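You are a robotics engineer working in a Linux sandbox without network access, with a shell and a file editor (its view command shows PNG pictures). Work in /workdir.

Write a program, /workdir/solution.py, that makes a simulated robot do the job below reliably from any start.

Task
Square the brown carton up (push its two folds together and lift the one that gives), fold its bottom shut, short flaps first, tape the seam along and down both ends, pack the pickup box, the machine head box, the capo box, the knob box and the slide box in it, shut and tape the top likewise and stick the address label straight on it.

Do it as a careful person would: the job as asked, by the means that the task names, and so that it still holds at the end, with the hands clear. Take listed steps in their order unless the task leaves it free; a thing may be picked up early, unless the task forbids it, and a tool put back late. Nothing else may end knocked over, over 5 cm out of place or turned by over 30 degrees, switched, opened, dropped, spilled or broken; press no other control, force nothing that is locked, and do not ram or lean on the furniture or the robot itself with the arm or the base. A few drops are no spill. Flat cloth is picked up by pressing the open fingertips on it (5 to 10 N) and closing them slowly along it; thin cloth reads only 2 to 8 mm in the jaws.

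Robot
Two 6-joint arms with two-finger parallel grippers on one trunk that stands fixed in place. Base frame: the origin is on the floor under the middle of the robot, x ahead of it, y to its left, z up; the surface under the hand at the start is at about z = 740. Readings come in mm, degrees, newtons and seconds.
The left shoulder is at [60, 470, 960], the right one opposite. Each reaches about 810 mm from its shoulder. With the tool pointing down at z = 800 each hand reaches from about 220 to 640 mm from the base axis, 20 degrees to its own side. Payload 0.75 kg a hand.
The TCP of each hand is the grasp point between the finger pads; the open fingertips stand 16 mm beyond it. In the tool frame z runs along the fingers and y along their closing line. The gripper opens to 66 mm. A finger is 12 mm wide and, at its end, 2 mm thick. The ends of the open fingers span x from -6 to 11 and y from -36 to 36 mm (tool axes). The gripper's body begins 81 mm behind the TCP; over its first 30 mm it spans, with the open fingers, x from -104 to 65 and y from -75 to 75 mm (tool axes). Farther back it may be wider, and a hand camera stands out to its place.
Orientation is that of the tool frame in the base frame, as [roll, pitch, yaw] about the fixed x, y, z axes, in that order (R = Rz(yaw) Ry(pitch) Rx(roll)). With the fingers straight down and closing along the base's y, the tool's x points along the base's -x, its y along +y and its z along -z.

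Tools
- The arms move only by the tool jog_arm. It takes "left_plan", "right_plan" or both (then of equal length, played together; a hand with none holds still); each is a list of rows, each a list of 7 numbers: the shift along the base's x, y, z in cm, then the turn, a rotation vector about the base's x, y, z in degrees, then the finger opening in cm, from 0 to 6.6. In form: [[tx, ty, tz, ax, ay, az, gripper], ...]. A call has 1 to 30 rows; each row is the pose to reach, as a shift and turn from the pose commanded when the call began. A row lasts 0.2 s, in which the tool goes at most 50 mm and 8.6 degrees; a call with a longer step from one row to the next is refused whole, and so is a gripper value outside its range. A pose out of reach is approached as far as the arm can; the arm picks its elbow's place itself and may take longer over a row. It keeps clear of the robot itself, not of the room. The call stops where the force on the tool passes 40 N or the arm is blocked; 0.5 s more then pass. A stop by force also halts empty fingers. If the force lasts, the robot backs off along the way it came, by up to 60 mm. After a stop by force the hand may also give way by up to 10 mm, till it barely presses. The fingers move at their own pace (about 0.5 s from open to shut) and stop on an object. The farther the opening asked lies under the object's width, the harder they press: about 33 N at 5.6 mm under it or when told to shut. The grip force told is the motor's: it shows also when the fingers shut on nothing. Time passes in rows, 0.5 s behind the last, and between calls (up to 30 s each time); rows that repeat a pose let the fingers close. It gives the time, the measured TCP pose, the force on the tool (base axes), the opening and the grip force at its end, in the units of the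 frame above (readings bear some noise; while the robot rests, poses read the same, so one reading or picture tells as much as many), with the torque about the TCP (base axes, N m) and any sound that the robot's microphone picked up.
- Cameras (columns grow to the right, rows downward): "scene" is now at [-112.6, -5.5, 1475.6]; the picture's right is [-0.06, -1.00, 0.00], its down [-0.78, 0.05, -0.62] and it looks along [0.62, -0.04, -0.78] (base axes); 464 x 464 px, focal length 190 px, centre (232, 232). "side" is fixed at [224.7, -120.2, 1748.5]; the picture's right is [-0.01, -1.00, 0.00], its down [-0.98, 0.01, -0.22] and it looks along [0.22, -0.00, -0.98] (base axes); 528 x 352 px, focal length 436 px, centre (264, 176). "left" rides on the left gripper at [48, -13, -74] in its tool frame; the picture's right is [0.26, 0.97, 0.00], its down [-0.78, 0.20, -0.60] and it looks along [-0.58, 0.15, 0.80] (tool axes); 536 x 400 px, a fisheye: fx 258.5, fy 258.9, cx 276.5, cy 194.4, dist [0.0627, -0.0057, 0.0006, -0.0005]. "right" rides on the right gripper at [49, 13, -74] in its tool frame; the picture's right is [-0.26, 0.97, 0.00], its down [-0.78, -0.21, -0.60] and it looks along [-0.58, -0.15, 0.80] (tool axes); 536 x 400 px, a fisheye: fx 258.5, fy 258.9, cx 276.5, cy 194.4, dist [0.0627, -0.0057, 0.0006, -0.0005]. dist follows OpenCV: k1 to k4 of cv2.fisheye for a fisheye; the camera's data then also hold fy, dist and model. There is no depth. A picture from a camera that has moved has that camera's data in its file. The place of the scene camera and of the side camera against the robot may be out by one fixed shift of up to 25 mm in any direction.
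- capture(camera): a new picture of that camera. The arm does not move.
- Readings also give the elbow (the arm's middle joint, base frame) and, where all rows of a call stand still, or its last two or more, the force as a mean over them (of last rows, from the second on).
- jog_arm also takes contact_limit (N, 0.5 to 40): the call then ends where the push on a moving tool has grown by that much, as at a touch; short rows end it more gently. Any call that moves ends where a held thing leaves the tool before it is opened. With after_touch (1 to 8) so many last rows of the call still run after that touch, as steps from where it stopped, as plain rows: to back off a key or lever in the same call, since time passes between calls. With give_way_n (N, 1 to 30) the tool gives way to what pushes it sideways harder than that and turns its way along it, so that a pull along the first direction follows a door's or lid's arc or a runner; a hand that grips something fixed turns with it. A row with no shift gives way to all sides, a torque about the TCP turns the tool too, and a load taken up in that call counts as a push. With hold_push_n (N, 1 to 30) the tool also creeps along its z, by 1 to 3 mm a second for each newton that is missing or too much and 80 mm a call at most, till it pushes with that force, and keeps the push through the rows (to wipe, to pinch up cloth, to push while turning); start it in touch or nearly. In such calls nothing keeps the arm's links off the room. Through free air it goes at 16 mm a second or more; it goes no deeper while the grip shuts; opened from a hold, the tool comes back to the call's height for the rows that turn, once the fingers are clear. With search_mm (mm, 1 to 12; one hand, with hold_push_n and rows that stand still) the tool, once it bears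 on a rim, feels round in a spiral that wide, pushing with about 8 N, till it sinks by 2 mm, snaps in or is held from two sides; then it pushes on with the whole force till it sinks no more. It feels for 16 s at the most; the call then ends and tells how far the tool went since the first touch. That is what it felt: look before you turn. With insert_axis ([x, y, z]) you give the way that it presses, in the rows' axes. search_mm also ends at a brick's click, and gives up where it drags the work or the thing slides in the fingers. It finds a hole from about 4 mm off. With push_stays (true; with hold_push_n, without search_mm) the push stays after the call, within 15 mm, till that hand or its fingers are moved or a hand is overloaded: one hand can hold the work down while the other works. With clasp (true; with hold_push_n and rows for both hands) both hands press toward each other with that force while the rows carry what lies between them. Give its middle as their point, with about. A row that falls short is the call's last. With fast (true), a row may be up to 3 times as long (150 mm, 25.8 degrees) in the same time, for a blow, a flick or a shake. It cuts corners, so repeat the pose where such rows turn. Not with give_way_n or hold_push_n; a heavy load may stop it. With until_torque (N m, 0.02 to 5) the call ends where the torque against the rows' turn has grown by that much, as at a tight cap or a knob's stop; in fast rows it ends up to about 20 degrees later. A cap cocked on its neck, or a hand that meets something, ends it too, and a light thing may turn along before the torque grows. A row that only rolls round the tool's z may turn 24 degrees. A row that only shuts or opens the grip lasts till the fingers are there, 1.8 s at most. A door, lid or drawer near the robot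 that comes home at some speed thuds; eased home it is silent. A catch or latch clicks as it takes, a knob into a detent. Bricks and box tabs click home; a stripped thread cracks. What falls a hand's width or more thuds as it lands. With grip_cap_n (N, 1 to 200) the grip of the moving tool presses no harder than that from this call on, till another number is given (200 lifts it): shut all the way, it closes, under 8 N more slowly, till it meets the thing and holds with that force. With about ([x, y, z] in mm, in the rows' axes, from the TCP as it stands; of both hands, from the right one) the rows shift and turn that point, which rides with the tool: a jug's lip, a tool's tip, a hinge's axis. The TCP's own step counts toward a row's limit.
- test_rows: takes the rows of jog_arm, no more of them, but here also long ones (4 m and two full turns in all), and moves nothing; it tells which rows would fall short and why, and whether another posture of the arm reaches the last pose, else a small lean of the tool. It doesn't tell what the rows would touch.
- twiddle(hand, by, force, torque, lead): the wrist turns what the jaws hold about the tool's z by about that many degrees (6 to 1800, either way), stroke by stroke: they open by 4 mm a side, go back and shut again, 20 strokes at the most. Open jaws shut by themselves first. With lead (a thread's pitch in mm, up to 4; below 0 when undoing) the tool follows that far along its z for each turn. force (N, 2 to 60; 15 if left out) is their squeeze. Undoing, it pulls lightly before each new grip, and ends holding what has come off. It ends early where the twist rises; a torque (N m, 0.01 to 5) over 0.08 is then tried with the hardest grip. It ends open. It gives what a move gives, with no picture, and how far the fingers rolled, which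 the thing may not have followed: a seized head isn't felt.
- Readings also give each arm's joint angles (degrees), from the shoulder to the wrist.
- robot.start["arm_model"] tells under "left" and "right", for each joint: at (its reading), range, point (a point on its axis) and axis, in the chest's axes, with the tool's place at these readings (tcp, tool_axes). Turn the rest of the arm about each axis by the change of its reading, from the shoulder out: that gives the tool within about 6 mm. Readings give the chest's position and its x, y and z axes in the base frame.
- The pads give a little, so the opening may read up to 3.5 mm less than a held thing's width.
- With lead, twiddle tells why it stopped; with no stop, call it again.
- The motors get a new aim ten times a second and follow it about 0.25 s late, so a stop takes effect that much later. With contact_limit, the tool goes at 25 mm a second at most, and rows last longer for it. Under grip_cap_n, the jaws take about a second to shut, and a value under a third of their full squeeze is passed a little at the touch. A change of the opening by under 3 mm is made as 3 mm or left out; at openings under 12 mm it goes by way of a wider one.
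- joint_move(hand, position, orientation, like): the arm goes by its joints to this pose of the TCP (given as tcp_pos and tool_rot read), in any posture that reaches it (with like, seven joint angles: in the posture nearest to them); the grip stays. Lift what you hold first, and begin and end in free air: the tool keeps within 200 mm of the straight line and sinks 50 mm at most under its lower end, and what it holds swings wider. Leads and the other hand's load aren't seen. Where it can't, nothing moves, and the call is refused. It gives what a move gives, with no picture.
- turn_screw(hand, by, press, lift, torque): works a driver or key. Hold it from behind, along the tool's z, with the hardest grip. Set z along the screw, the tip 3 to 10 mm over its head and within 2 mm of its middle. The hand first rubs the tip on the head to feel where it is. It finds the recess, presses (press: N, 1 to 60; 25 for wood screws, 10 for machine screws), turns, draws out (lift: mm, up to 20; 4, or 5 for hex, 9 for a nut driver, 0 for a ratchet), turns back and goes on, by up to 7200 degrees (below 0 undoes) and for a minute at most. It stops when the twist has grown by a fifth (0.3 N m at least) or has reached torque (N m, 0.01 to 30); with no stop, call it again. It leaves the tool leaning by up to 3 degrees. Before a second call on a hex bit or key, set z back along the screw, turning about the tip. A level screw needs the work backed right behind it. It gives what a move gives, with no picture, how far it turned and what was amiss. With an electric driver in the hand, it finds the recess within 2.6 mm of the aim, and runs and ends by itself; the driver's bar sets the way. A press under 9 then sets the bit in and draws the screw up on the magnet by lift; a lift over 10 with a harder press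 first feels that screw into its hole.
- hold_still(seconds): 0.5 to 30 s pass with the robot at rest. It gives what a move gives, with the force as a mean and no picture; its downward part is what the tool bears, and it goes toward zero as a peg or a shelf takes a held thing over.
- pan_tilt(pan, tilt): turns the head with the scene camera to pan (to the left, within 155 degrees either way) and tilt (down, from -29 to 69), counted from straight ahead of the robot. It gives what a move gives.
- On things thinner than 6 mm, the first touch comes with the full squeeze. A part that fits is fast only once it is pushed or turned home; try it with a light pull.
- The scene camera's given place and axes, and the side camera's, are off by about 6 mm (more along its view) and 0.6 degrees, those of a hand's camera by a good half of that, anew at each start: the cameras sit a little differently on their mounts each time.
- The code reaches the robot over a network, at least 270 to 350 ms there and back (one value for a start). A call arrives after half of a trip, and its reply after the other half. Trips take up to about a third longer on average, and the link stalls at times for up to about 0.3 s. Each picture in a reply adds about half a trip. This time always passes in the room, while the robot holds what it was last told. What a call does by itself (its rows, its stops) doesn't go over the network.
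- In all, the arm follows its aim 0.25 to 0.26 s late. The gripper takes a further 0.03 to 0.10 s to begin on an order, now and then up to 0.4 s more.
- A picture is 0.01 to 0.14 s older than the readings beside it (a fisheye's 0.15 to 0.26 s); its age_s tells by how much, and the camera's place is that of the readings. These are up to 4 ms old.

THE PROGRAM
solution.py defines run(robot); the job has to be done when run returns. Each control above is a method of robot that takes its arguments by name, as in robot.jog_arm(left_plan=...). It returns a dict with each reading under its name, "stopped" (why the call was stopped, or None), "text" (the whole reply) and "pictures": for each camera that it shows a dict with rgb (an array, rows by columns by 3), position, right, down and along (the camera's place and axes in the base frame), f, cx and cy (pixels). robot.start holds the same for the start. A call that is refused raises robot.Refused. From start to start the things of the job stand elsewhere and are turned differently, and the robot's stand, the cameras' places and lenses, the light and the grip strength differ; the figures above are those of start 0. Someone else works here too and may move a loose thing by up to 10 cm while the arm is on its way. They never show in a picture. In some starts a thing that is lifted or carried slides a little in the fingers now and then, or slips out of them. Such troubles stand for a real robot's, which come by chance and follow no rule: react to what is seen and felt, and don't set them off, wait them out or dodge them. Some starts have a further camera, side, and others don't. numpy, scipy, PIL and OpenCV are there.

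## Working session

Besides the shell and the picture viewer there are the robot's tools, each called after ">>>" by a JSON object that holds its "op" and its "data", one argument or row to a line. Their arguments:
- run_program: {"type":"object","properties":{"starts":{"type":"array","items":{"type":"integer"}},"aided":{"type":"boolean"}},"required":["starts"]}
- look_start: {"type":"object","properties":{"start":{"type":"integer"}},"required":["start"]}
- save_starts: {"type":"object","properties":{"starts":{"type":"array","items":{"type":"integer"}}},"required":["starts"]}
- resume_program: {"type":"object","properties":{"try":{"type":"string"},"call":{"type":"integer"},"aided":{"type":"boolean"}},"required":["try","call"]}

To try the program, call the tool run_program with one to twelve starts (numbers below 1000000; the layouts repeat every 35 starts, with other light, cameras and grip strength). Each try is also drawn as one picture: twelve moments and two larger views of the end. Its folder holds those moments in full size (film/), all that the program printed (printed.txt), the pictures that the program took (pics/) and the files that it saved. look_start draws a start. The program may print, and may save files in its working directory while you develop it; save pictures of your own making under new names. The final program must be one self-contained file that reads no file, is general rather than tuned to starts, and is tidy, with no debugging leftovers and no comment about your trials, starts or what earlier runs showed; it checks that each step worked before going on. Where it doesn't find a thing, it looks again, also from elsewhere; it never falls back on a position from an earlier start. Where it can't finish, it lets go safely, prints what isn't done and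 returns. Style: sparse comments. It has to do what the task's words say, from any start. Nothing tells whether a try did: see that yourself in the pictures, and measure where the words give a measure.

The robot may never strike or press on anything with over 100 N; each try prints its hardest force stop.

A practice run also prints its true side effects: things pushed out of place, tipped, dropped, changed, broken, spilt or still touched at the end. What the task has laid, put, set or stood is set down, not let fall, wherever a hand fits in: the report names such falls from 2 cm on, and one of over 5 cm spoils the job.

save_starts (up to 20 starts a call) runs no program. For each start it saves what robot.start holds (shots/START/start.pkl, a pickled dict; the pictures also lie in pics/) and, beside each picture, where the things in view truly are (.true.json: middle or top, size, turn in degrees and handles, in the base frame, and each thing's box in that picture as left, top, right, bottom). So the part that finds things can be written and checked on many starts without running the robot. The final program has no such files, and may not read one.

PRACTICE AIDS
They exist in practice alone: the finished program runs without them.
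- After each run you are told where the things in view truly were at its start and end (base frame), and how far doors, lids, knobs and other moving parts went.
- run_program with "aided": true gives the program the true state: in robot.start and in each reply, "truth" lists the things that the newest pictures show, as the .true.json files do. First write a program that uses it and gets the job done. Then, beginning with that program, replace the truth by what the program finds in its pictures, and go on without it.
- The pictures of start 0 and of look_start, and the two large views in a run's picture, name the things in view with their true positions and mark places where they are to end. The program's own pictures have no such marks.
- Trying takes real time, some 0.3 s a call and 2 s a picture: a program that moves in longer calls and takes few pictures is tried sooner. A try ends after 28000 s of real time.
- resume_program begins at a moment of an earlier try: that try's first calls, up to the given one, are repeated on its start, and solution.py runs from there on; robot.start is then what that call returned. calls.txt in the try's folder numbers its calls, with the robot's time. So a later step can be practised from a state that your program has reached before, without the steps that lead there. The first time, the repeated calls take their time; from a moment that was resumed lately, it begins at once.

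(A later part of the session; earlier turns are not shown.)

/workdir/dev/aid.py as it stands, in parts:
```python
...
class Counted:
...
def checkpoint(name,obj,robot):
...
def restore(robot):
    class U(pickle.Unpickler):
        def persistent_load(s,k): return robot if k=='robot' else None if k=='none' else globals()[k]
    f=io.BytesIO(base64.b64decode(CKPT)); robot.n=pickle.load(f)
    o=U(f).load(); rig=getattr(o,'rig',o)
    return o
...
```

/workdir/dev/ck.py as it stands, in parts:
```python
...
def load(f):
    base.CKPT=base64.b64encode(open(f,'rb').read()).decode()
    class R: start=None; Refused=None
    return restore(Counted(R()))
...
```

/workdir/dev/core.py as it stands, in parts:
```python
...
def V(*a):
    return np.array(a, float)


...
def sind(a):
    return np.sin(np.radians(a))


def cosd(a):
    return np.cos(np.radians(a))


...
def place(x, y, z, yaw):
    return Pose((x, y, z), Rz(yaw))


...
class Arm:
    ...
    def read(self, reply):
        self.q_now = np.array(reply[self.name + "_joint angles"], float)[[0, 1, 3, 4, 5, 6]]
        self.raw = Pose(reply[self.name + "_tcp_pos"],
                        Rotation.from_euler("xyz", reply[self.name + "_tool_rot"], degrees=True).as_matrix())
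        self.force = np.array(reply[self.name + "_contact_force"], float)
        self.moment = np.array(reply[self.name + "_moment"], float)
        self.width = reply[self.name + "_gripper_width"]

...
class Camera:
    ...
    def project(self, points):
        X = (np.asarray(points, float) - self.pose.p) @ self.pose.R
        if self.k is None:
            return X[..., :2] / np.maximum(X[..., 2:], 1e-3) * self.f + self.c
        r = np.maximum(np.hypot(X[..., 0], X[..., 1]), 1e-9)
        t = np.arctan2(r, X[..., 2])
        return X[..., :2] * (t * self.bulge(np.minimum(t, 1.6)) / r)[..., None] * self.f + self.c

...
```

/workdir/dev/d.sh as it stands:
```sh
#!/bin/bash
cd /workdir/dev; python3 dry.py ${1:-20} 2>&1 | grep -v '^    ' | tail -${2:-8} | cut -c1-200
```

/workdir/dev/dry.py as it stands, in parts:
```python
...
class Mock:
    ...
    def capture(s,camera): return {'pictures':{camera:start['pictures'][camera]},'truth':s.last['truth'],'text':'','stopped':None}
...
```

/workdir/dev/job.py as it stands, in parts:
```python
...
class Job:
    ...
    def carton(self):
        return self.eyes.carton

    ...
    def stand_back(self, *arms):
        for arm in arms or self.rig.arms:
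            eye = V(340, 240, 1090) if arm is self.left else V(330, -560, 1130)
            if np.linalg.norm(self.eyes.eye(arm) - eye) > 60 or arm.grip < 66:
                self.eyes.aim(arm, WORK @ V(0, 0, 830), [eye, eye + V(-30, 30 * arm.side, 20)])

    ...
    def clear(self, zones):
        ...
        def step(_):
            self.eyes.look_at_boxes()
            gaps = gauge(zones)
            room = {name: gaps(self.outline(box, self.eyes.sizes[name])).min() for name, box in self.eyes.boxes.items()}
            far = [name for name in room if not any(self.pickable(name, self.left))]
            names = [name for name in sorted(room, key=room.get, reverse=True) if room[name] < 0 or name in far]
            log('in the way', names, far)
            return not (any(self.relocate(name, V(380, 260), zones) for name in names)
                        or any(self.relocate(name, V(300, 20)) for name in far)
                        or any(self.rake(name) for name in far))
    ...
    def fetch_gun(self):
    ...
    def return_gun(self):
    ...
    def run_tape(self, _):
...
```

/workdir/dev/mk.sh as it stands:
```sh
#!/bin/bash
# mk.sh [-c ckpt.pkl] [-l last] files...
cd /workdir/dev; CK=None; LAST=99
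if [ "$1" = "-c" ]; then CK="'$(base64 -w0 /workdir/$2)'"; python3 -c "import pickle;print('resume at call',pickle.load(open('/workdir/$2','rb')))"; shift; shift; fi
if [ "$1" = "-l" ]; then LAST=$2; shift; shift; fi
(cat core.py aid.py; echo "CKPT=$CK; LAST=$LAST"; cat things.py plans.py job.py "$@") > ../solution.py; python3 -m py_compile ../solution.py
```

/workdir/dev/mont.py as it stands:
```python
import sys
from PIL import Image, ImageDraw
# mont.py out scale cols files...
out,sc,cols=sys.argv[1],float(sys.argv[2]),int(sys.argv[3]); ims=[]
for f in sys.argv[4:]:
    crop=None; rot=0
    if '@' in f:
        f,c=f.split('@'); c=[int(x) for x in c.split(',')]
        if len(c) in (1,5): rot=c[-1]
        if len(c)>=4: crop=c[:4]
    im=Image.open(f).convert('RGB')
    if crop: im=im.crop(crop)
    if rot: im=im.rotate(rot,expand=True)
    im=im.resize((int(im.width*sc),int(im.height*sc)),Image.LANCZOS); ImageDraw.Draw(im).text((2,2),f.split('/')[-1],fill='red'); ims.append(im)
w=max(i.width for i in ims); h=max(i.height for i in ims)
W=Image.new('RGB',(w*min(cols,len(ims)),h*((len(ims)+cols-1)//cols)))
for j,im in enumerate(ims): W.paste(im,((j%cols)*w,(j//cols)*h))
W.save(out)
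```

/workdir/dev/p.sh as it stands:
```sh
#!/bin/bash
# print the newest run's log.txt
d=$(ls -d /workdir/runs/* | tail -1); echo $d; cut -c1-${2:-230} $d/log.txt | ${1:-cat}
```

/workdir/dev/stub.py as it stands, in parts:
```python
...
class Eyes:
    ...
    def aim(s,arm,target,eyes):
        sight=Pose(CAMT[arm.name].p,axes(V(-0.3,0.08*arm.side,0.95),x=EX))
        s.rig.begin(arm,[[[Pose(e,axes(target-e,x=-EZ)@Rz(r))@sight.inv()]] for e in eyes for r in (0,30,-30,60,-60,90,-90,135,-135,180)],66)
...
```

>>> {"op": "run_program", "data": {
  "starts": [20],
  "aided": true
}}

```text
start 20: the program ran to its end; ended at 482 s after 217 calls; force stops 0; side effects: none; picture: runs/062_start20/film.png
truly, at the start (base frame, mm): brown carton middle [449.0, -114.0, 742.0], turned -72.0 degrees; pickup box middle [465.0, 287.0, 759.0], turned 102.0 degrees; brown carton inside top [407.0, -128.0, 823.0], turned -72.0 degrees; machine head box middle [428.0, 164.0, 756.0], turned 68.0 degrees; capo box middle [327.0, 122.0, 753.0], turned 124.0 degrees; knob box middle [588.0, 58.0, 754.0], turned -26.0 degrees; slide box middle [621.0, -58.0, 756.0], turned -55.0 degrees; address label middle [580.0, 274.0, 815.0], turned -99.0 degrees; brown carton left bottom flap middle [353.0, -104.0, 748.0], turned to 0.0 degrees (shut 90.0, open 0.0); brown carton front bottom flap middle [362.0, -143.0, 742.0], turned to 0.0 degrees (shut 90.0, open 0.0); brown carton left wall middle [436.0, -76.0, 748.0], turned to 2.0 degrees (shut 90.0, open 0.0); brown carton back bottom flap middle [413.0, -295.0, 751.0], turned to 0.0 degrees (shut 90.0, open 0.0); brown carton back wall middle [499.0, -266.0, 751.0], turned to 178.0 degrees (shut 90.0,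 open 0.0); brown carton left top flap middle [519.0, -49.0, 748.0], turned to 0.0 degrees (shut 90.0, open 0.0); brown carton front top flap middle [536.0, -86.0, 742.0], turned to 0.0 degrees (shut 90.0, open 0.0); brown carton back top flap middle [586.0, -237.0, 751.0], turned to 0.0 degrees (shut 90.0, open 0.0)
truly, at the end (base frame, mm): brown carton middle [314.0, -229.0, 871.0], turned -52.0 degrees; pickup box middle [465.0, 287.0, 759.0], turned 102.0 degrees; brown carton inside top [378.0, -178.0, 916.0], turned -52.0 degrees; machine head box middle [375.0, 254.0, 756.0], turned 88.0 degrees; capo box middle [327.0, 122.0, 753.0], turned 124.0 degrees; knob box middle [315.0, 319.0, 754.0], turned 31.0 degrees; slide box middle [436.0, 196.0, 756.0], turned 30.0 degrees; address label middle [580.0, 274.0, 815.0], turned -99.0 degrees; brown carton left wall middle [306.0, -85.0, 871.0], turned to 87.6 degrees (shut 90.0, open 0.0); brown carton right bottom flap middle [432.0, -244.0, 919.0], turned to 88.7 degrees (shut 90.0, open 0.0); brown carton left bottom flap middle [329.0, -118.0, 919.0], turned to 88.8 degrees (shut 90.0, open 0.0); brown carton front bottom flap middle [339.0, -209.0, 947.0], turned to 52.9 degrees (shut 90.0, open 0.0); brown carton right wall middle [455.0, -277.0, 871.0], turned to 87.6 degrees (shut 90.0, open 0.0); brown carton back bottom flap middle [424.0, -151.0, 951.0], turned to 45.5 degrees (shut 90.0, open 0.0); brown carton back wall middle [447.0, -133.0, 871.0], turned to 92.4 degrees (shut 90.0, open 0.0); brown carton left top flap middle [306.0, -85.0, 784.0], turned to 0.1 degrees (shut 90.0, open 0.0)
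truly, parts that move: brown carton left bottom flap turns from 90 (shut) to 0 (open) degrees: 0 at the start, 0 to 94.7 on the way, 88.8 at the end; brown carton front bottom flap turns from 90 (shut) to 0 (open) degrees: 0 at the start, -3.1 to 90.4 on the way, 52.9 at the end; brown carton left wall turns from 90 (shut) to 0 (open) degrees: 2 at the start, 2 to 89.7 on the way, 87.6 at the end; brown carton back bottom flap turns from 90 (shut) to 0 (open) degrees: 0 at the start, -1.1 to 90.3 on the way, 45.5 at the end; brown carton back wall turns from 90 (shut) to 0 (open) degrees: 178 at the start, 90.3 to 178 on the way, 92.4 at the end; brown carton left top flap turns from 90 (shut) to 0 (open) degrees: 0 at the start, 0 to 0.4 on the way, 0.1 at the end; brown carton front top flap turns from 90 (shut) to 0 (open) degrees: 0 at the start, -0.2 to 3.4 on the way, -0.2 at the end; brown carton back top flap turns from 90 (shut) to 0 (open) degrees: 0 at the start, -0.3 to 2.2 on the way, 2.1 at the end
```

```bash
cd /workdir/dev; cat > l.sh <<'E'
#!/bin/bash
/workdir/dev/p.sh cat 400 | grep -v "^begin\|^CHECK${1:+\\|$1}" | sed -E 's/ (tilt0|tilt90)//; s/ +/ /g; s/\[ /[/g; s/\.[0-9]*([] ])/\1/g; s/ [a-z]{3}=-?0( |$)/ /g; s/ [a-z]{3}=-?0( |$)/ /g' | cut -c1-190
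E
chmod +x l.sh; ./l.sh 'drag0\|drag3\|^over\|^down'
```

```text
/workdir/runs/062_start20
===== 0 find the things t 0 call 0
===== 1 make room t 0 call 3
flat spot 40 [448 -114 740 ] -72 [450 -70 740] -88.0
in the way ['machine head box', 'slide box', 'knob box'] ['slide box']
relocate machine head box left [428 164 756] [375 255 756] 90.0
gripped machine head box t44 l e[0 -0 -1] F[2 0 12] w52 | C[449, -114, 742] yaw-72 lbf=0 lw=2 
in the way ['slide box', 'knob box'] ['slide box']
relocate knob box left [588 58 754] [315 315 754] 29.999999999999996
gripped knob box t73 l e[-0 1 -0] F[-2 -2 1] w39 | lbf=0 lw=2 
in the way ['slide box'] ['slide box']
in the way ['slide box'] ['slide box']
in the way ['slide box'] ['slide box']
relocate slide box right [525 -128 756] [300 15 756] 90.0
gripped slide box t149 r e[-0 -2 -2] F[1 -3 5] w32 | C[373, -153, 742] yaw-73 ftf=-0 lw=2 
in the way ['slide box'] []
relocate slide box left [299 14 756] [435 195 756] 29.999999999999996
gripped slide box t193 l e[1 -0 0] F[2 0 9] w31 | C[373, -153, 742] yaw-73 ftf=-0 lw=2 
in the way [] []
 look [372 -153 740 ] -73 False 2 [0 0 0 0]
drag1 t225 l e[4 -1 13] F[-17 -2 19] w40 r e[-0 4 13] F[4 -13 33] w40 | C[376, -154, 742] yaw-72 ftf=0 lw=2 
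drag2 t229 l e[7 -2 13] F[5 1 3 ] w40 r e[8 10 14] F[10 -10 23] w39 | C[459, -74, 742] yaw-86 ftf=0 lw=2 
 look [454 -75 740 ] -88 False 2 [0 0 0 0 ]
===== 2 square the carton up t 238 call 117
 look [454 -75 740 ] -88 False 2 [0 0 0 0 ]
 look [454 -75 740 ] -88 False 2 [0 0 0 0 ]
touch t259 l e[-10 9 4] F[-15 -8 11] w0 r e[4 7 7] F[8 3 4 ] w66 | C[455, -72, 742] yaw-89 ftf=0 lw=2 
lifted t267 l e[-11 12 4] F[-18 -5 14] w0 r e[5 3 3] F[5 0 -1] w66 | C[448, -70, 742] yaw-94 ftf=0 lw=42 
swung t271 l e[-8 12 4] F[-6 3 10] w0 r e[1 2 6] F[2 -4 0] w66 | C[444, -70, 744] yaw-96 tilt1 ftf=0 lw=87 
 look [449 -70 740 ] -93 False 26 [0 0 0 0 ]
 look [449 -70 740 ] -93 False 26 [0 0 0 0 ]
cradled t315 l e[-4 5 4] F[-7 -3 5] w0 r e[-1 5 18] F[5 -3 19] w46 | C[452, -70, 743] yaw-92 ftf=1 lw=89 
 look [451 -70 740 ] -92 False 89 [0 0 0 0 ]
creased t347 l e[4 -7 -7] F[-2 -7 1] w0 r e[-1 6 17] F[2 0 20] w46 | C[459, -69, 742] yaw-95 lbf=94 lw=88 rtf=1 
STOP stopped in row 3 (right hand): the held thing left the tool; the commanded pose is now the measured one []
 look [459 -79 740 ] -98 False 84 [47 0 -3 -0 ]
===== 3 stand it bottom up t 370 call 173
 look [459 -79 740 ] -98 False 84 [47 0 -3 -0 ]
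upended t396 r e[0 -1 -3] F[-1 0 1] w2 | C[309, -226, 872] yaw-51 tilt89 fbf=-2 lbf=47 lw=84 
 look [378 -180 922 ] -51 True 84 [47 0 -2 0]
===== 4 fold the bottom shut t 404 call 188
 look [378 -180 922 ] -51 True 84 [47 0 -2 0]
short flaps t427 l e[6 -1 6 ] F[-1 -0 4] w66 r e[5 0 2] F[3 0 5] w66 | C[312, -236, 871] yaw-51 fbf=-1 lbf=82 lw=87 rbf=87 
wedge t430 l e[5 -1 2] F[-0 0 1] w66 r e[9 1 6] F[5 2 9] w63 | C[315, -236, 871] yaw-50 fbf=-1 lbf=91 lw=88 rbf=90 
 look [379 -185 922 ] -50 True 87 [91 91 -1 0]
near flap t448 l e[1 -11 23] F[-11 -1 19 ] w66 r e[7 3 5] F[3 1 9 ] w63 | C[312, -229, 871] yaw-52 bbf=1 btf=2 fbf=90 lbf=91 lw=87 rbf=91 
 look [377 -182 922 ] -52 True 87 [90 90 90 0]
far flap t464 l e[3 -10 22] F[-8 -0 19] w66 r e[-1 3 8] F[1 -1 12] w0 | C[312, -231, 871] yaw-52 bbf=90 fbf=90 lbf=90 lw=88 rbf=90 
 look [380 -180 922 ] -52 True 87 [88 88 52 45]
```

```bash
cd /workdir/dev; sed -i "s/log('in the way', names, far)/log('in the way', names, [(n, self.eyes.boxes[n].p, round(self.eyes.boxes[n].yaw)) for n in far])/" job.py; ./mk.sh -c runs/062_start20/ck_5.pkl -l 8 stub.py && ./d.sh
```

```text
resume at call 217
dry ok, clock 731
```

>>> {"op": "resume_program", "data": {
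  "try": "062_start20",
  "call": 217,
  "aided": true
}}

```text
start 20: the program crashed; ended at 687 s after 86 calls; force stops 0; side effects: none; picture: runs/063_start20/film.png
truly, at the start (base frame, mm): brown carton middle [449.0, -114.0, 742.0], turned -72.0 degrees; pickup box middle [465.0, 287.0, 759.0], turned 102.0 degrees; brown carton inside top [407.0, -128.0, 823.0], turned -72.0 degrees; machine head box middle [428.0, 164.0, 756.0], turned 68.0 degrees; capo box middle [327.0, 122.0, 753.0], turned 124.0 degrees; knob box middle [588.0, 58.0, 754.0], turned -26.0 degrees; slide box middle [621.0, -58.0, 756.0], turned -55.0 degrees; address label middle [580.0, 274.0, 815.0], turned -99.0 degrees; brown carton left bottom flap middle [353.0, -104.0, 748.0], turned to 0.0 degrees (shut 90.0, open 0.0); brown carton front bottom flap middle [362.0, -143.0, 742.0], turned to 0.0 degrees (shut 90.0, open 0.0); brown carton left wall middle [436.0, -76.0, 748.0], turned to 2.0 degrees (shut 90.0, open 0.0); brown carton back bottom flap middle [413.0, -295.0, 751.0], turned to 0.0 degrees (shut 90.0, open 0.0); brown carton back wall middle [499.0, -266.0, 751.0], turned to 178.0 degrees (shut 90.0, open 0.0); brown carton left top flap middle [519.0, -49.0, 748.0], turned to 0.0 degrees (shut 90.0, open 0.0); brown carton front top flap middle [536.0, -86.0, 742.0], turned to 0.0 degrees (shut 90.0, open 0.0); brown carton back top flap middle [586.0, -237.0, 751.0], turned to 0.0 degrees (shut 90.0, open 0.0)
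truly, at the end (base frame, mm): brown carton middle [415.0, -153.0, 905.0], turned -76.0 degrees; pickup box middle [465.0, 287.0, 759.0], turned 102.0 degrees; brown carton inside top [458.0, -142.0, 824.0], turned -76.0 degrees; machine head box middle [375.0, 254.0, 756.0], turned 88.0 degrees; capo box middle [327.0, 122.0, 753.0], turned 124.0 degrees; knob box middle [315.0, 319.0, 754.0], turned 31.0 degrees; slide box middle [436.0, 196.0, 756.0], turned 30.0 degrees; address label middle [580.0, 274.0, 815.0], turned -99.0 degrees; brown carton front top flap middle [327.0, -176.0, 905.0], turned to 0.9 degrees (shut 90.0, open 0.0); brown carton right top flap middle [361.0, -296.0, 824.0], turned to 1.0 degrees (shut 90.0, open 0.0); brown carton back top flap middle [328.0, -183.0, 742.0], turned to 0.9 degrees (shut 90.0, open 0.0); brown carton right wall middle [446.0, -275.0, 823.0], turned to 87.6 degrees (shut 90.0, open 0.0); brown carton left top flap middle [301.0, -60.0, 823.0], turned to 0.1 degrees (shut 90.0, open 0.0); brown carton front bottom flap middle [464.0, -141.0, 865.0], turned to 90.0 degrees (shut 90.0, open 0.0); brown carton right bottom flap middle [482.0, -224.0, 822.0], turned to 89.7 degrees (shut 90.0, open 0.0); brown carton back wall middle [417.0, -160.0, 742.0], turned to 92.4 degrees (shut 90.0, open 0.0)
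truly, parts that move: brown carton left bottom flap turns from 90 (shut) to 0 (open) degrees: 0 at the start, 0 to 94.7 on the way, 89.7 at the end; brown carton front bottom flap turns from 90 (shut) to 0 (open) degrees: 0 at the start, -3.1 to 90.4 on the way, 90 at the end; brown carton left wall turns from 90 (shut) to 0 (open) degrees: 2 at the start, 2 to 89.7 on the way, 87.6 at the end; brown carton back bottom flap turns from 90 (shut) to 0 (open) degrees: 0 at the start, -1.1 to 90.3 on the way, 90 at the end; brown carton back wall turns from 90 (shut) to 0 (open) degrees: 178 at the start, 90.3 to 178 on the way, 92.4 at the end; brown carton left top flap turns from 90 (shut) to 0 (open) degrees: 0 at the start, 0 to 0.4 on the way, 0.1 at the end; brown carton front top flap turns from 90 (shut) to 0 (open) degrees: 0 at the start, -0.2 to 3.4 on the way, 0.9 at the end; brown carton back top flap turns from 90 (shut) to 0 (open) degrees: 0 at the start, -0.3 to 2.5 on the way, 0.9 at the end
Traceback (most recent call last):
  File "solution.py", line 1549, in run
    log('=====',k,steps[k][0],'t',job.rig.reply['clock'],'call',robot.n); steps[k][1]()
                                                                          ~~~~~~~~~~~^^
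  File "solution.py", line 1247, in upend
    self.retry(step, 4, "the carton isn't stood on end")
    ~~~~~~~~~~^^^^^^^^^^^^^^^^^^^^^^^^^^^^^^^^^^^^^^^^^^
  File "solution.py", line 952, in retry
    if action(attempt):
       ~~~~~~^^^^^^^^^
  File "solution.py", line 1232, in step
    _, (pinch,), carry, (down,), leave = rig.begin(arm, upend_plans(carton, goal), 34, ("carton",))
                                         ~~~~~~~~~^^^^^^^^^^^^^^^^^^^^^^^^^^^^^^^^^^^^^^^^^^^^^^^^^
  File "solution.py", line 474, in begin
    self.travel(arm, first, grip, **options)
    ~~~~~~~~~~~^^^^^^^^^^^^^^^^^^^^^^^^^^^^^
  File "solution.py", line 454, in travel
    raise Trouble(f"the {arm.name} arm doesn't get where it is sent")
<run_path>.Trouble: the right arm doesn't get where it is sent
```

```bash
cd /workdir/dev; ./l.sh | sed -E 's/ (lbf|rbf|lw|ltf|rtf|btf|ftf)=[-0-9.]*//g'
```

```text
/workdir/runs/063_start20
===== 5 tape the bottom t 481 call 217
gun gripped t503 r e[-0 2 0] F[-1 -1 1] w22 | C[314, -229, 871] yaw-52 bbf=45 
hold [-52 -16 2] (np.float64(1.54278579365226), np.float64(0.941634033860395))
 look [380 -180 922 ] -52 True 87 [88 88 52 45]
span t527 l e[12 1 30] F[1 -0 14] w66 | C[314, -229, 871] yaw-52 bbf=90 fbf=89 
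 look [380 -181 922 ] -52 True 87 [89 89 89 90 ]
tape t536 r e[-0 -1 -0] F[3 4 -3] w22 roller[138 -2 -48] 0rip | C[313, -229, 871] yaw-52 bbf=90 fbf=90 
tape t538 r e[8 -5 0] F[8 3 -2] w22 roller[129 -5 -50] 0rip | C[313, -229, 871] yaw-52 bbf=90 fbf=90 
tape t540 r e[5 -4 1] F[4 0 -7] w22 roller[125 -6 -1] 1rip | C[311, -227, 872] yaw-52 bbf=90 fbf=89 
tape t542 r e[1 -3 -0] F[-2 -3 -6] w22 roller[120 -4 13 ] 1rip | C[314, -229, 871] yaw-52 bbf=90 fbf=90 
tape t543 r e[0 -3 -0] F[-3 -3 -6] w22 roller[117 -4 23] 1rip | C[314, -229, 871] yaw-52 bbf=90 fbf=90 
tape t544 r e[-0 -3 0] F[2 4 -1 ] w22 roller[105 -3 24 ] 1rip | C[314, -229, 871] yaw-52 bbf=90 fbf=90 
tape t546 r e[-1 -2 7] F[3 3 1] w22 roller[100 0 14] 2rip snap | C[314, -229, 871] yaw-52 bbf=90 fbf=90 
tape t550 r e[-0 -3 8] F[1 2 -0] w22 roller[14 0 14] 4rip snap | C[314, -229, 871] yaw-52 bbf=90 fbf=90 
STOP out of reach ['left hand out of reach, approached as far as the arm can: row 26 (row 26: joint 4 at its end (1 is at the shoulder); short by 15 mm and 5 degrees)']
TRAVEL MISS left out of reach [46 42 58 -148 1 37] [46 41 58 -124 -55 13]
 look [380 -181 922 ] -52 True 87 [89 89 90 90]
steady t570 l e[2 -0 20] F[-3 2 15] w0 | C[313, -229, 871] yaw-52 bbf=90 fbf=90 
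tape t575 r e[2 -2 6] F[1 -3 0 ] w22 roller[-40 1 13] 7rip snap | C[313, -229, 871] yaw-52 bbf=90 fbf=90 
tape t581 r e[3 -2 7] F[3 -2 -2] w22 roller[-97 0 13] 10rip snap | C[313, -229, 871] yaw-52 bbf=90 fbf=90 
tape t584 r e[1 -1 7] F[3 -3 -2] w22 roller[-123 0 13] 11rip snap | C[313, -230, 871] yaw-52 bbf=90 fbf=90 
tape t586 r e[1 -1 2] F[4 -3 -7] w22 roller[-146 -1 7] 11rip snap | C[313, -230, 871] yaw-52 bbf=90 fbf=90 
tape t587 r e[-0 -1 -1 ] F[-1 2 -2] w22 roller[-147 -2 -11] 11rip snap | C[313, -230, 871] yaw-52 bbf=90 fbf=90 
tape t589 r e[-4 -4 2] F[-9 3 -1] w22 roller[-126 -1 -11] 11rip snap | C[313, -230, 871] yaw-52 bbf=90 fbf=90 
tape t592 r e[-7 1 32] F[-14 3 27] w22 roller[-129 19 -18] 12rip snap | C[313, -230, 871] yaw-52 bbf=90 fbf=90 
off t594 r e[-0 -3 0] F[3 -3 -5] w22 roller[-153 -3 -50] 12rip snap | C[313, -230, 871] yaw-52 bbf=90 fbf=90 
off t596 r e[0 -2 1] F[-0 0 -7] w22 roller[-181 -3 1] 12rip snap | C[313, -230, 871] yaw-52 bbf=90 fbf=90 
off t599 r e[0 -1 2] F[-0 -0 -6] w22 roller[-190 -1 72] 12rip snap | C[313, -230, 871] yaw-52 bbf=90 fbf=90 
===== 6 turn it on its side t 627 call 282
 look [380 -181 922 ] -52 True 87 [89 89 90 90]
clasp1 t655 l e[-6 -3 -1] F[-23 4 5] w0 r e[16 2 3] F[17 2 -3 ] w0 | C[318, -235, 872] yaw-50 bbf=90 fbf=90 
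clasp2 t662 l e[-6 -1 -6] F[-16 1 2] w0 r e[15 -5 -2] F[6 -8 -0] w0 | C[424, -177, 916] yaw-68 tilt179 bbf=90 fbf=90 
clasp3 t663 l e[-4 0 -1] F[-21 2 5] w0 r e[16 -4 2 ] F[11 -5 5] w0 | C[427, -177, 906] yaw-68 tilt179 bbf=90 fbf=90 
 look [415 -152 740 ] -76 False 87 [0 1 0 0 ]
===== 7 stand it upright t 676 call 298
 look [415 -152 740 ] -76 False 87 [0 1 0 0 ]
STOP out of reach ["right hand out of reach, approached as far as the arm can: row 28 (row 28: the arm would meet the robot's body; short by 20 mm and 4 degrees)"]
TRAVEL MISS right out of reach [25 25 165 150 100 -99] [25 28 165 150 100 -99]
STOP out of reach ["right hand out of reach, approached as far as the arm can: row 1 (row 1: the arm would meet the robot's body; short by 15 mm and 2 degrees)"]
TRAVEL MISS right out of reach [25 25 165 150 100 -99] [25 28 165 150 100 -99]
STOP out of reach ["right hand out of reach, approached as far as the arm can: row 1 (row 1: the arm would meet the robot's body; short by 15 mm and 3 degrees)"]
TRAVEL MISS right out of reach [25 25 165 150 100 -99] [25 28 165 150 100 -99]
```

```bash
cd /workdir; ls runs/063_start20/pics/*.png | sed 's/.*\///' | tr '\n' ' '; f=$(ls runs/063_start20/pics/*_side.png | tail -4); python3 dev/mont.py v/a.png 2.2 2 $(for p in $f; do echo $p@170,100,440,330; done)
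```

```text
256_side.png 262_right.png 274_right.png 275_scene.png 276_side.png 281_scene.png 282_side.png 300_scene.png 301_side.png 329_scene.png 330_side.png 342_scene.png 343_side.png 344_scene.png 345_side.png 
```

View /workdir/v/a.png

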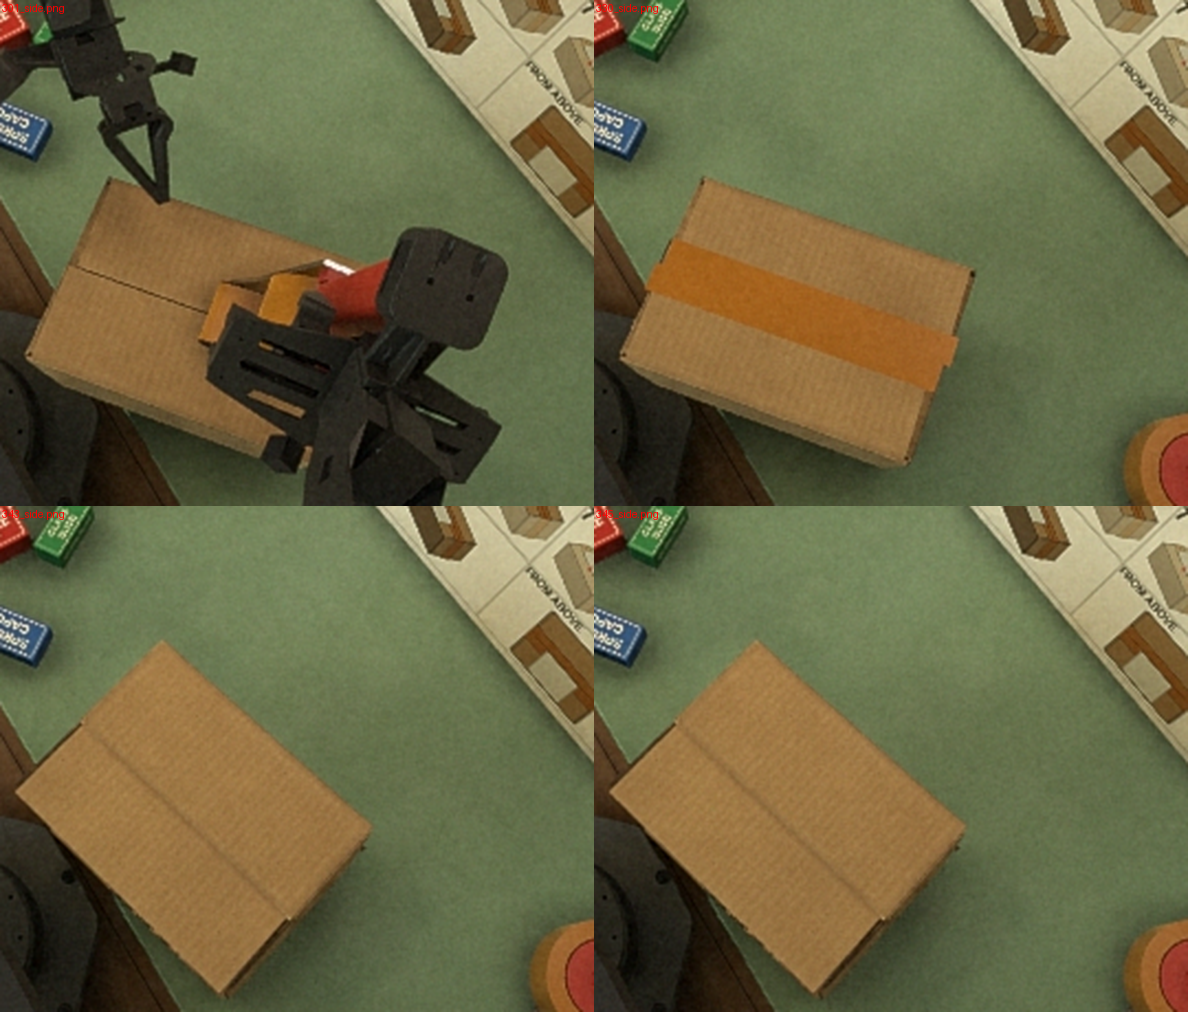

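```bash
cd /workdir; ls runs/063_start20/film; P=runs/063_start20/pics; python3 dev/mont.py v/a.png 5 3 $P/329_scene.png@190,140,290,230 $P/342_scene.png@190,140,290,230 $P/300_scene.png@190,140,290,230; ls dev/old | tr '\n' ' '
```

```text
00_0s.png
01_48s.png
02_86s.png
03_117s.png
04_166s.png
05_213s.png
06_299s.png
07_372s.png
08_516s.png
09_565s.png
10_677s.png
11_687s.png
an1.py an2.py an3.py an4.py an5.py an6.py an7.py an8.py e1.py e10.py e11.py e12.py e13.py e14.py e15.py e16.py e17.py e18.py e19.py e2.py e20.py e21.py e22.py e23.py e24.py e25.py e26.py e27.py e28.py e29.py e3.py e30.py e31.py e32.py e33.py e34.py e35.py e36.py e37.py e38.py e4.py e5.py e6.py e7.py e8.py e9.py g1.py g2.py g3.py 
```

View /workdir/v/a.png

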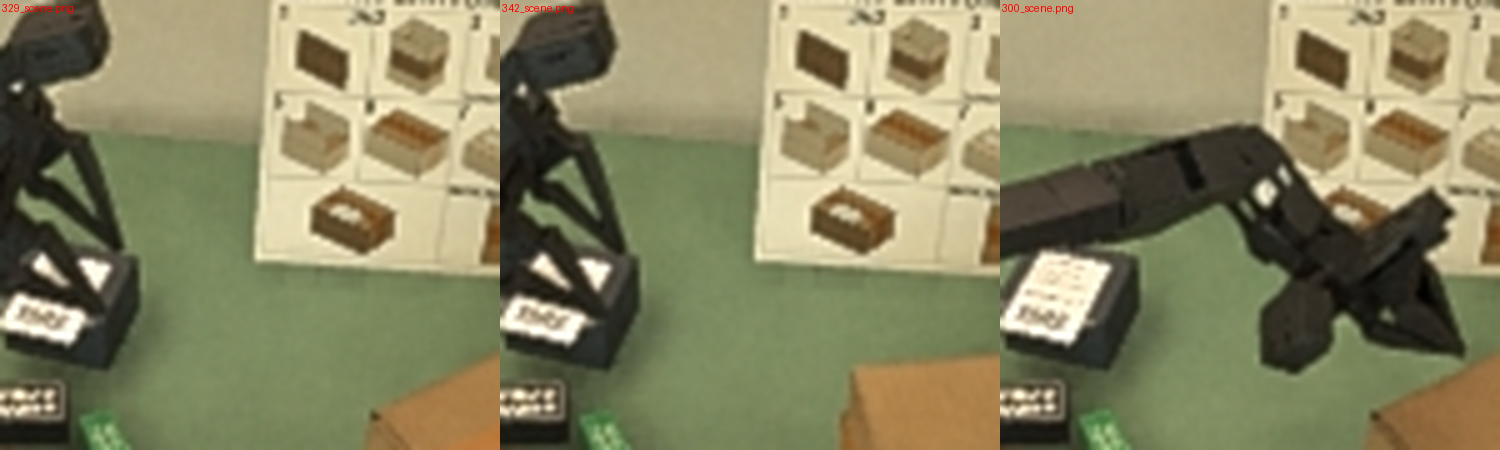

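```bash
cd /workdir; grep -l "snap" runs/*/log.txt | tail -4; for f in $(grep -l "snap" runs/*/log.txt | tail -3 | head -2); do echo $f; grep -n "rip\|snap" $f | sed -E 's/ [a-z]{2,3}=[-0-9.]*//g; s/ +/ /g' | cut -c1-170 | head -24; done; cat dev/gunlib.py | cut -c1-220
```

```text
runs/047_start20/log.txt
runs/048_start20/log.txt
runs/050_start20/log.txt
runs/063_start20/log.txt
runs/048_start20/log.txt
2: (60, 0, 14, -30) [60.3 2.5 16.7] F [-0.6 -0.8 2.6] C[292, -205, 871] yaw-62 tilt90 rip
4: (40, 0, 110, -30) [ 36. -1.6 108.3] F [ 2.9 -3.3 -8. ] C[292, -205, 871] yaw-62 tilt90 snap
10: (60, 0, 9, 12) [59.5 1.8 13.4] F [0.6 4.5 1.9] C[292, -205, 871] yaw-62 tilt90 rip
12: (40, 0, 100, 12) [ 39.5 -2.6 100.7] F [-0.7 -4.1 -7.6] C[292, -205, 871] yaw-62 tilt90 snap
14: (60, 0, 4, 12) [55.7 5.4 13.2] F [0.5 2.2 6. ] C[292, -205, 871] yaw-62 tilt90 rip
15: (40, 0, 4, 12) [38.5 3.6 13.4] F [2.2 4. 4.1] C[292, -205, 871] yaw-62 tilt90 rip
19: (40, 0, 110, 12) [ 39.4 -0.3 109.4] F [-0.1 -3.2 -8.5] C[292, -205, 871] yaw-62 tilt90 snap
21: (60, 10, 3, 12) [53.6 18.1 12. ] F [1.4 2.4 8.8] C[292, -205, 871] yaw-62 tilt90 rip
22: (60, 10, 110, 12) [ 60.1 8.3 109.8] F [-1.5 -3.4 -8.2] C[292, -205, 871] yaw-62 tilt90 snap
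39: (112, 0, -30, 12) [128.9 -1.7 -32.5] F [ 4.7 0.2 -7.9] C[292, -206, 871] yaw-62 tilt90 rip
40: (112, 0, -10, 12) [128.9 -1.2 -12.4] F [ 4.9 0.1 -6.6] C[292, -206, 871] yaw-62 tilt90 rip
runs/050_start20/log.txt
3:x112 z-20 p12 roller [124.7 -3.4 -22.5] F [ 4.8 0.8 -6.7] w 21.8 gc [ 33. -19. 45.] C[287, -206, 873] yaw-61 tilt89 heard: rip
7:x100 z7 p12 roller [121.2 4. 13.6] F [9. 3.3 5.2] w 21.8 gc [ 33. -20. 44.] C[289, -207, 872] yaw-61 tilt89 heard: rip
14:x-100 z6 p-20 roller [-94.5 5.9 15.4] F [ 4.4 -2.6 0.4] w 21.7 gc [ 35. -17. 45.] C[234, -104, 871] yaw-64 tilt90 heard: rip, rip
15:x-124 z6 p-30 roller [-117.7 4.1 15.4] F [ 5.8 -3.7 -0.7] w 21.7 gc [ 36. -18. 45.] C[234, -104, 871] yaw-64 tilt90 heard: rip
16:x-140 z4 p-30 roller [-133.3 4.9 15.5] F [ 6. -4.1 -0.2] w 21.7 gc [ 36. -17. 45.] C[234, -104, 871] yaw-64 tilt90 heard: rip
18:x-114 z-12 p-30 roller [-111.8 8. 15.7] F [-5.6 2.1 14.1] w 21.7 gc [ 36. -16. 45.] C[234, -104, 871] yaw-64 tilt90 heard: rip
19:x-114 z-50 p-30 roller [-99.7 24.3 2.2] F [-4.6 0.2 28.6] w 24.2 gc [ 34. -24. 40.] C[234, -104, 871] yaw-64 tilt90 heard: rip
20:x-150 z-50 p-30 roller [-124.8 20.6 -12.6] F [ 6.5 0.3 15.9] w 28.9 gc [ 32. -29. 37.] C[232, -105, 871] yaw-64 tilt90 heard: rip
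21:x-170 z0 p-20 roller [-171.7 2.4 10.5] F [-0.7 1.5 -1.9] w 21.8 gc [ 44. -16. 33.] C[232, -105, 871] yaw-64 tilt90 heard: snap
ROLLER=V(141,-50,0); RR=12.0
def gun_at(P,n,d,phi):
    Rm=np.stack([n,-d,np.cross(d,n)],1)@Rz(-phi)
    return Pose(P-n*RR-Rm@ROLLER,Rm)
def gstate(rig,tag):
    R=rig.right; g=truth(rig.reply).get('red tape gun')
    if g: log(tag,'c',R.now.inv()@V(*g['centre']),'h',R.now.inv()@V(*g['handles'][0]),'tilt',g['tilt'],'F',R.force,'M',np.round(R.moment*100),'w',R.width,'e',R.now.p-R.aim.p,turn_of(R.now.R@R.aim.R.T),*[l for l in rig.re
    else: log(tag,'no gun','F',R.force,'w',R.width)
def held(rig):
    R=rig.right; g=truth(rig.reply)['red tape gun']; T=R.now.inv(); a,b=T@V(*g['centre']),T@V(*g['handles'][0])
    d=a-b; d[1]=0; x=unit(d); Rm=np.stack([x,-EY,np.cross(x,-EY)],1)
    return Pose(b+x*93.5-EY*18.4,Rm).inv()
def gs(rig,tag,F,hold):
    R=rig.right; p=F.inv()@(R.now@hold.inv()@ROLLER); a=F.inv()@(R.aim@hold.inv()@ROLLER); g=truth(rig.reply).get('red tape gun')
    log(tag,'roller',p,'F',F.R.T@R.force,'w',R.width,'gc',np.round(R.now.inv()@V(*g['centre'])) if g else '',re.sub(r' [bfrl]tf=[-0-9.]*| (bw|rw|lbf|rbf|lw)=[-0-9.]*','',cstate(rig.reply)),*[l for l in rig.reply['text'].
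```

```bash
cd /workdir; P=runs/063_start20/pics; python3 - <<'E'
import sys,json,cv2,numpy as np
sys.path.insert(0,'dev')
exec(open('dev/core.py').read())
from PIL import Image
ims=[]
def cam(f):
    d=json.load(open(f+'.json')); d['rgb']=np.array(Image.open(f+'.png').convert('RGB')); return Camera(d)
G=place(584,-495,769,7)
for f,z in (('runs/063_start20/pics/262_right',15),('runs/063_start20/pics/256_side',15)):
    c=cam(f); y,x=np.meshgrid(np.arange(110,-130,-0.5),np.arange(220,-170,-0.5))
    m=c.project(G@np.stack([x,y,np.full_like(x,z)],-1)).astype(np.float32); o=cv2.remap(c.rgb,m[...,0],m[...,1],cv2.INTER_CUBIC)
    o=np.clip((o/255.)**0.6*255,0,255).astype(np.uint8)
    for g in range(-100,101,50): o[::6,int((110-g)*2)]=(255,255,255)
    for g in range(-150,201,50): o[int((220-g)*2),::6]=(255,255,255)
    ims.append(o)
ims.append(cv2.resize(np.clip((np.array(Image.open('runs/063_start20/pics/274_right.png').convert('RGB'))/255.)**0.6*255,0,255).astype(np.uint8),None,fx=1.2,fy=1.2))
H=max(i.shape[0] for i in ims)
Image.fromarray(np.hstack([np.pad(i,((0,H-i.shape[0]),(0,0),(0,0))) for i in ims])).save('v/a.png')
E
```

```text
(no output)
```

View /workdir/v/a.png

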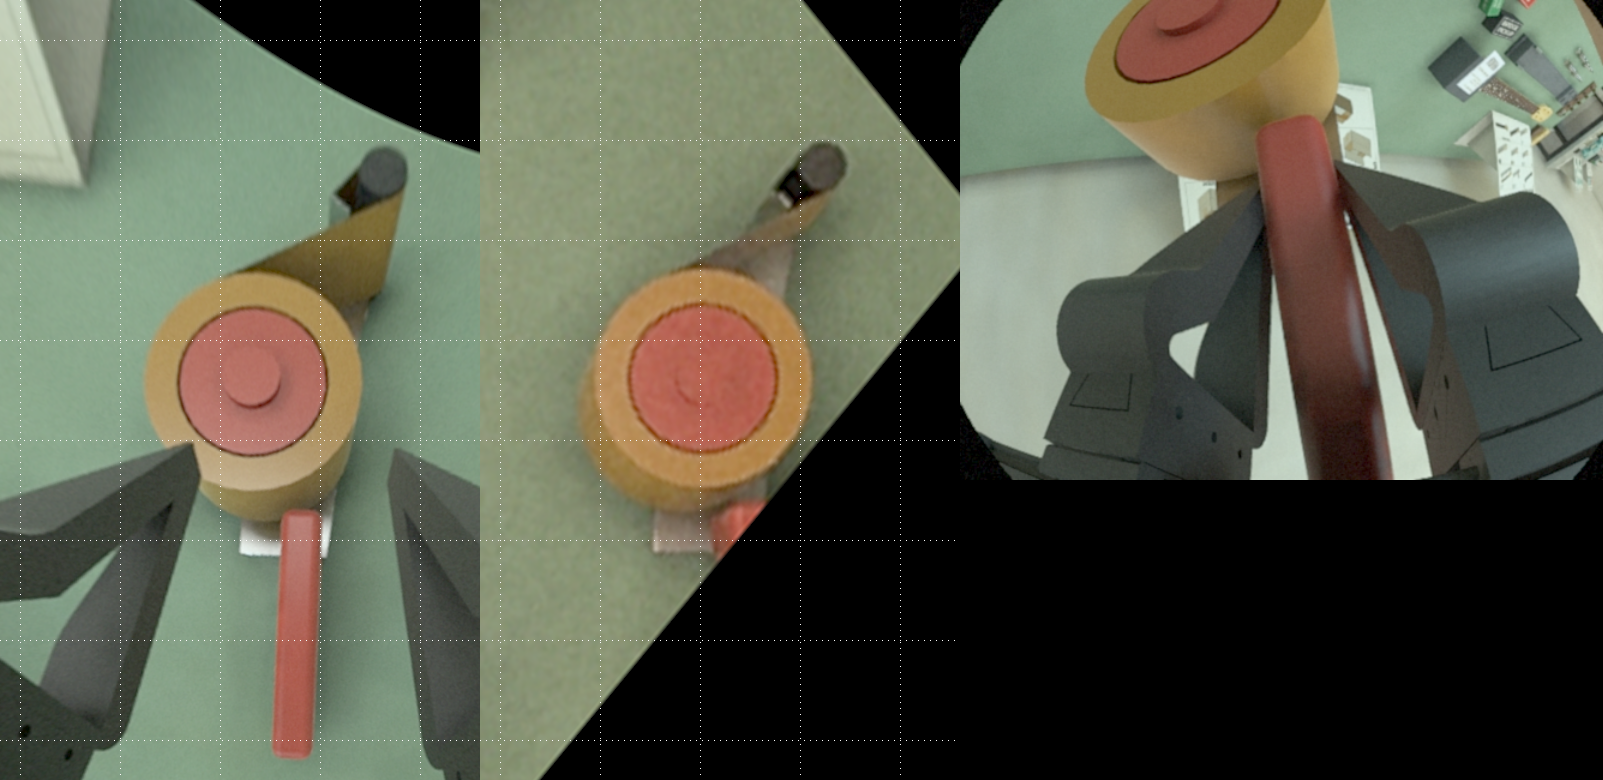

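```bash
cd /workdir/dev; cat > t3.py <<'E'
def arc(cx,a0,a1,r,t0,t1,n):
    return [(cx+r*sind(a),2+r*cosd(a),t) for a,t in zip(np.linspace(a0,a1,n),np.linspace(t0,t1,n))]
TAPE_WAY=[[(165,45,12),(165,-62,12)],
 [(138,-62,12),(116,-62,12)]+[(116,z,12) for z in range(-54,-5,8)]+[(114,-2,12),(114,6,12),(112,10,12),(106,8,12),(98,7,12),(90,6,12),(82,6,12),(74,6,12),(15,6,5)],
 [(-40,6,-12),(-100,6,-38),(-116,6,-48),(-124,6,-52),(-132,4,-52),(-134,-2,-52),(-128,-8,-52),(-122,-14,-52)]+[(-120,z,-52) for z in range(-22,-63,-8)],
 [(-150,-62,-52),(-180,0,-30),(-190,70,0)]]
def photos(job):
    rig=job.rig; F=job.carton.frame
    for arm,s in ((rig.left,-1),(rig.right,1)):
        job.eyes.aim(arm,F@V(122*s,0,-25),[F@V(s*d,0,h) for d,h in ((270,90),(300,130),(260,160))]); rig.robot.capture(camera=arm.name)
def run(robot):
    robot=Counted(robot); job=restore(robot); job.fetch_gun(); job.run_tape(0); job.return_gun(); job.stand_back(); checkpoint('6',job,robot); photos(job)
E
./mk.sh -c runs/062_start20/ck_5.pkl stub.py t3.py && ./d.sh; grep begin /tmp/dry/log.txt
```

```text
resume at call 217
dry ok, clock 643
begin right 8.4 [2] 4 [-14.2  16.4 127.3 135.7  20.3  30.7]
begin right 6.1 [2] 4 [-14.2  16.4 127.3 135.7  20.3  30.7]
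begin right 1.6 [0] 1 [ -1.2   5.3  74.6  34.4  75.  -37.6]
begin left 1.5 [0] 18 [ 68.3  30.4  62.1 -15.3  45.4  25. ]
begin left 8.4 [19] 36 [46.6 50.3 42.3 51.9 60.8 20.8]
begin left 7.3 [19] 36 [46.6 50.3 42.3 51.9 60.8 20.8]
begin left 1.5 [0] 20 [ 30.6  -0.9  99.7  41.   65.1 -66.7]
begin right 3.7 [0] 1 [-14.2  12.8 126.7 126.9  17.7  40.1]
begin right 2.3 [0] 20 [ -25.    -9.3  100.3   35.1  101.3 -107.2]
begin left 1.5 [0] 30 [68.2 15.8 91.7 -6.2 38.4 20.6]
begin right 0.7 [0] 30 [   6.    35.4   59.9   30.8  104.8 -122.1]
```

>>> {"op": "resume_program", "data": {
  "try": "062_start20",
  "call": 217,
  "aided": true
}}

```text
start 20: the program ran to its end; ended at 655 s after 87 calls; force stops 0; side effects: none; picture: runs/064_start20/film.png
truly, at the start (base frame, mm): brown carton middle [449.0, -114.0, 742.0], turned -72.0 degrees; pickup box middle [465.0, 287.0, 759.0], turned 102.0 degrees; brown carton inside top [407.0, -128.0, 823.0], turned -72.0 degrees; machine head box middle [428.0, 164.0, 756.0], turned 68.0 degrees; capo box middle [327.0, 122.0, 753.0], turned 124.0 degrees; knob box middle [588.0, 58.0, 754.0], turned -26.0 degrees; slide box middle [621.0, -58.0, 756.0], turned -55.0 degrees; address label middle [580.0, 274.0, 815.0], turned -99.0 degrees; brown carton left bottom flap middle [353.0, -104.0, 748.0], turned to 0.0 degrees (shut 90.0, open 0.0); brown carton front bottom flap middle [362.0, -143.0, 742.0], turned to 0.0 degrees (shut 90.0, open 0.0); brown carton left wall middle [436.0, -76.0, 748.0], turned to 2.0 degrees (shut 90.0, open 0.0); brown carton back bottom flap middle [413.0, -295.0, 751.0], turned to 0.0 degrees (shut 90.0, open 0.0); brown carton back wall middle [499.0, -266.0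, 751.0], turned to 178.0 degrees (shut 90.0, open 0.0); brown carton left top flap middle [519.0, -49.0, 748.0], turned to 0.0 degrees (shut 90.0, open 0.0); brown carton front top flap middle [536.0, -86.0, 742.0], turned to 0.0 degrees (shut 90.0, open 0.0); brown carton back top flap middle [586.0, -237.0, 751.0], turned to 0.0 degrees (shut 90.0, open 0.0)
truly, at the end (base frame, mm): brown carton middle [314.0, -227.0, 871.0], turned -52.0 degrees; pickup box middle [465.0, 287.0, 759.0], turned 102.0 degrees; brown carton inside top [379.0, -176.0, 916.0], turned -52.0 degrees; machine head box middle [375.0, 254.0, 756.0], turned 88.0 degrees; capo box middle [327.0, 122.0, 753.0], turned 124.0 degrees; knob box middle [315.0, 319.0, 754.0], turned 31.0 degrees; slide box middle [436.0, 196.0, 756.0], turned 30.0 degrees; address label middle [580.0, 274.0, 815.0], turned -99.0 degrees; brown carton left wall middle [306.0, -83.0, 871.0], turned to 87.6 degrees (shut 90.0, open 0.0); brown carton left bottom flap middle [329.0, -116.0, 918.0], turned to 90.0 degrees (shut 90.0, open 0.0); brown carton right bottom flap middle [432.0, -242.0, 918.0], turned to 90.0 degrees (shut 90.0, open 0.0); brown carton right wall middle [456.0, -275.0, 871.0], turned to 87.6 degrees (shut 90.0, open 0.0); brown carton left top flap middle [306.0, -83.0, 784.0], turned to 0.1 degrees (shut 90.0, open 0.0); brown carton front bottom flap middle [346.0, -202.0, 922.0], turned to 90.2 degrees (shut 90.0, open 0.0); brown carton back bottom flap middle [415.0, -156.0, 922.0], turned to 90.3 degrees (shut 90.0, open 0.0); brown carton right top flap middle [455.0, -274.0, 784.0], turned to 1.0 degrees (shut 90.0, open 0.0)
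truly, parts that move: brown carton left bottom flap turns from 90 (shut) to 0 (open) degrees: 0 at the start, 0 to 90 on the way, 90 at the end; brown carton front bottom flap turns from 90 (shut) to 0 (open) degrees: 0 at the start, 0 to 90.3 on the way, 90.2 at the end; brown carton left wall turns from 90 (shut) to 0 (open) degrees: 2 at the start, 2 to 87.6 on the way, 87.6 at the end; brown carton back bottom flap turns from 90 (shut) to 0 (open) degrees: 0 at the start, 0 to 90.3 on the way, 90.3 at the end; brown carton back wall turns from 90 (shut) to 0 (open) degrees: 178 at the start, 92.4 to 178 on the way, 92.4 at the end; brown carton left top flap turns from 90 (shut) to 0 (open) degrees: 0 at the start, 0 to 0.1 on the way, 0.1 at the end; brown carton front top flap turns from 90 (shut) to 0 (open) degrees: 0 at the start, 0 to 0.4 on the way, 0.4 at the end; brown carton back top flap turns from 90 (shut) to 0 (open) degrees: 0 at the start, 0 to 2.5 on the way, 2.1 at the end
```

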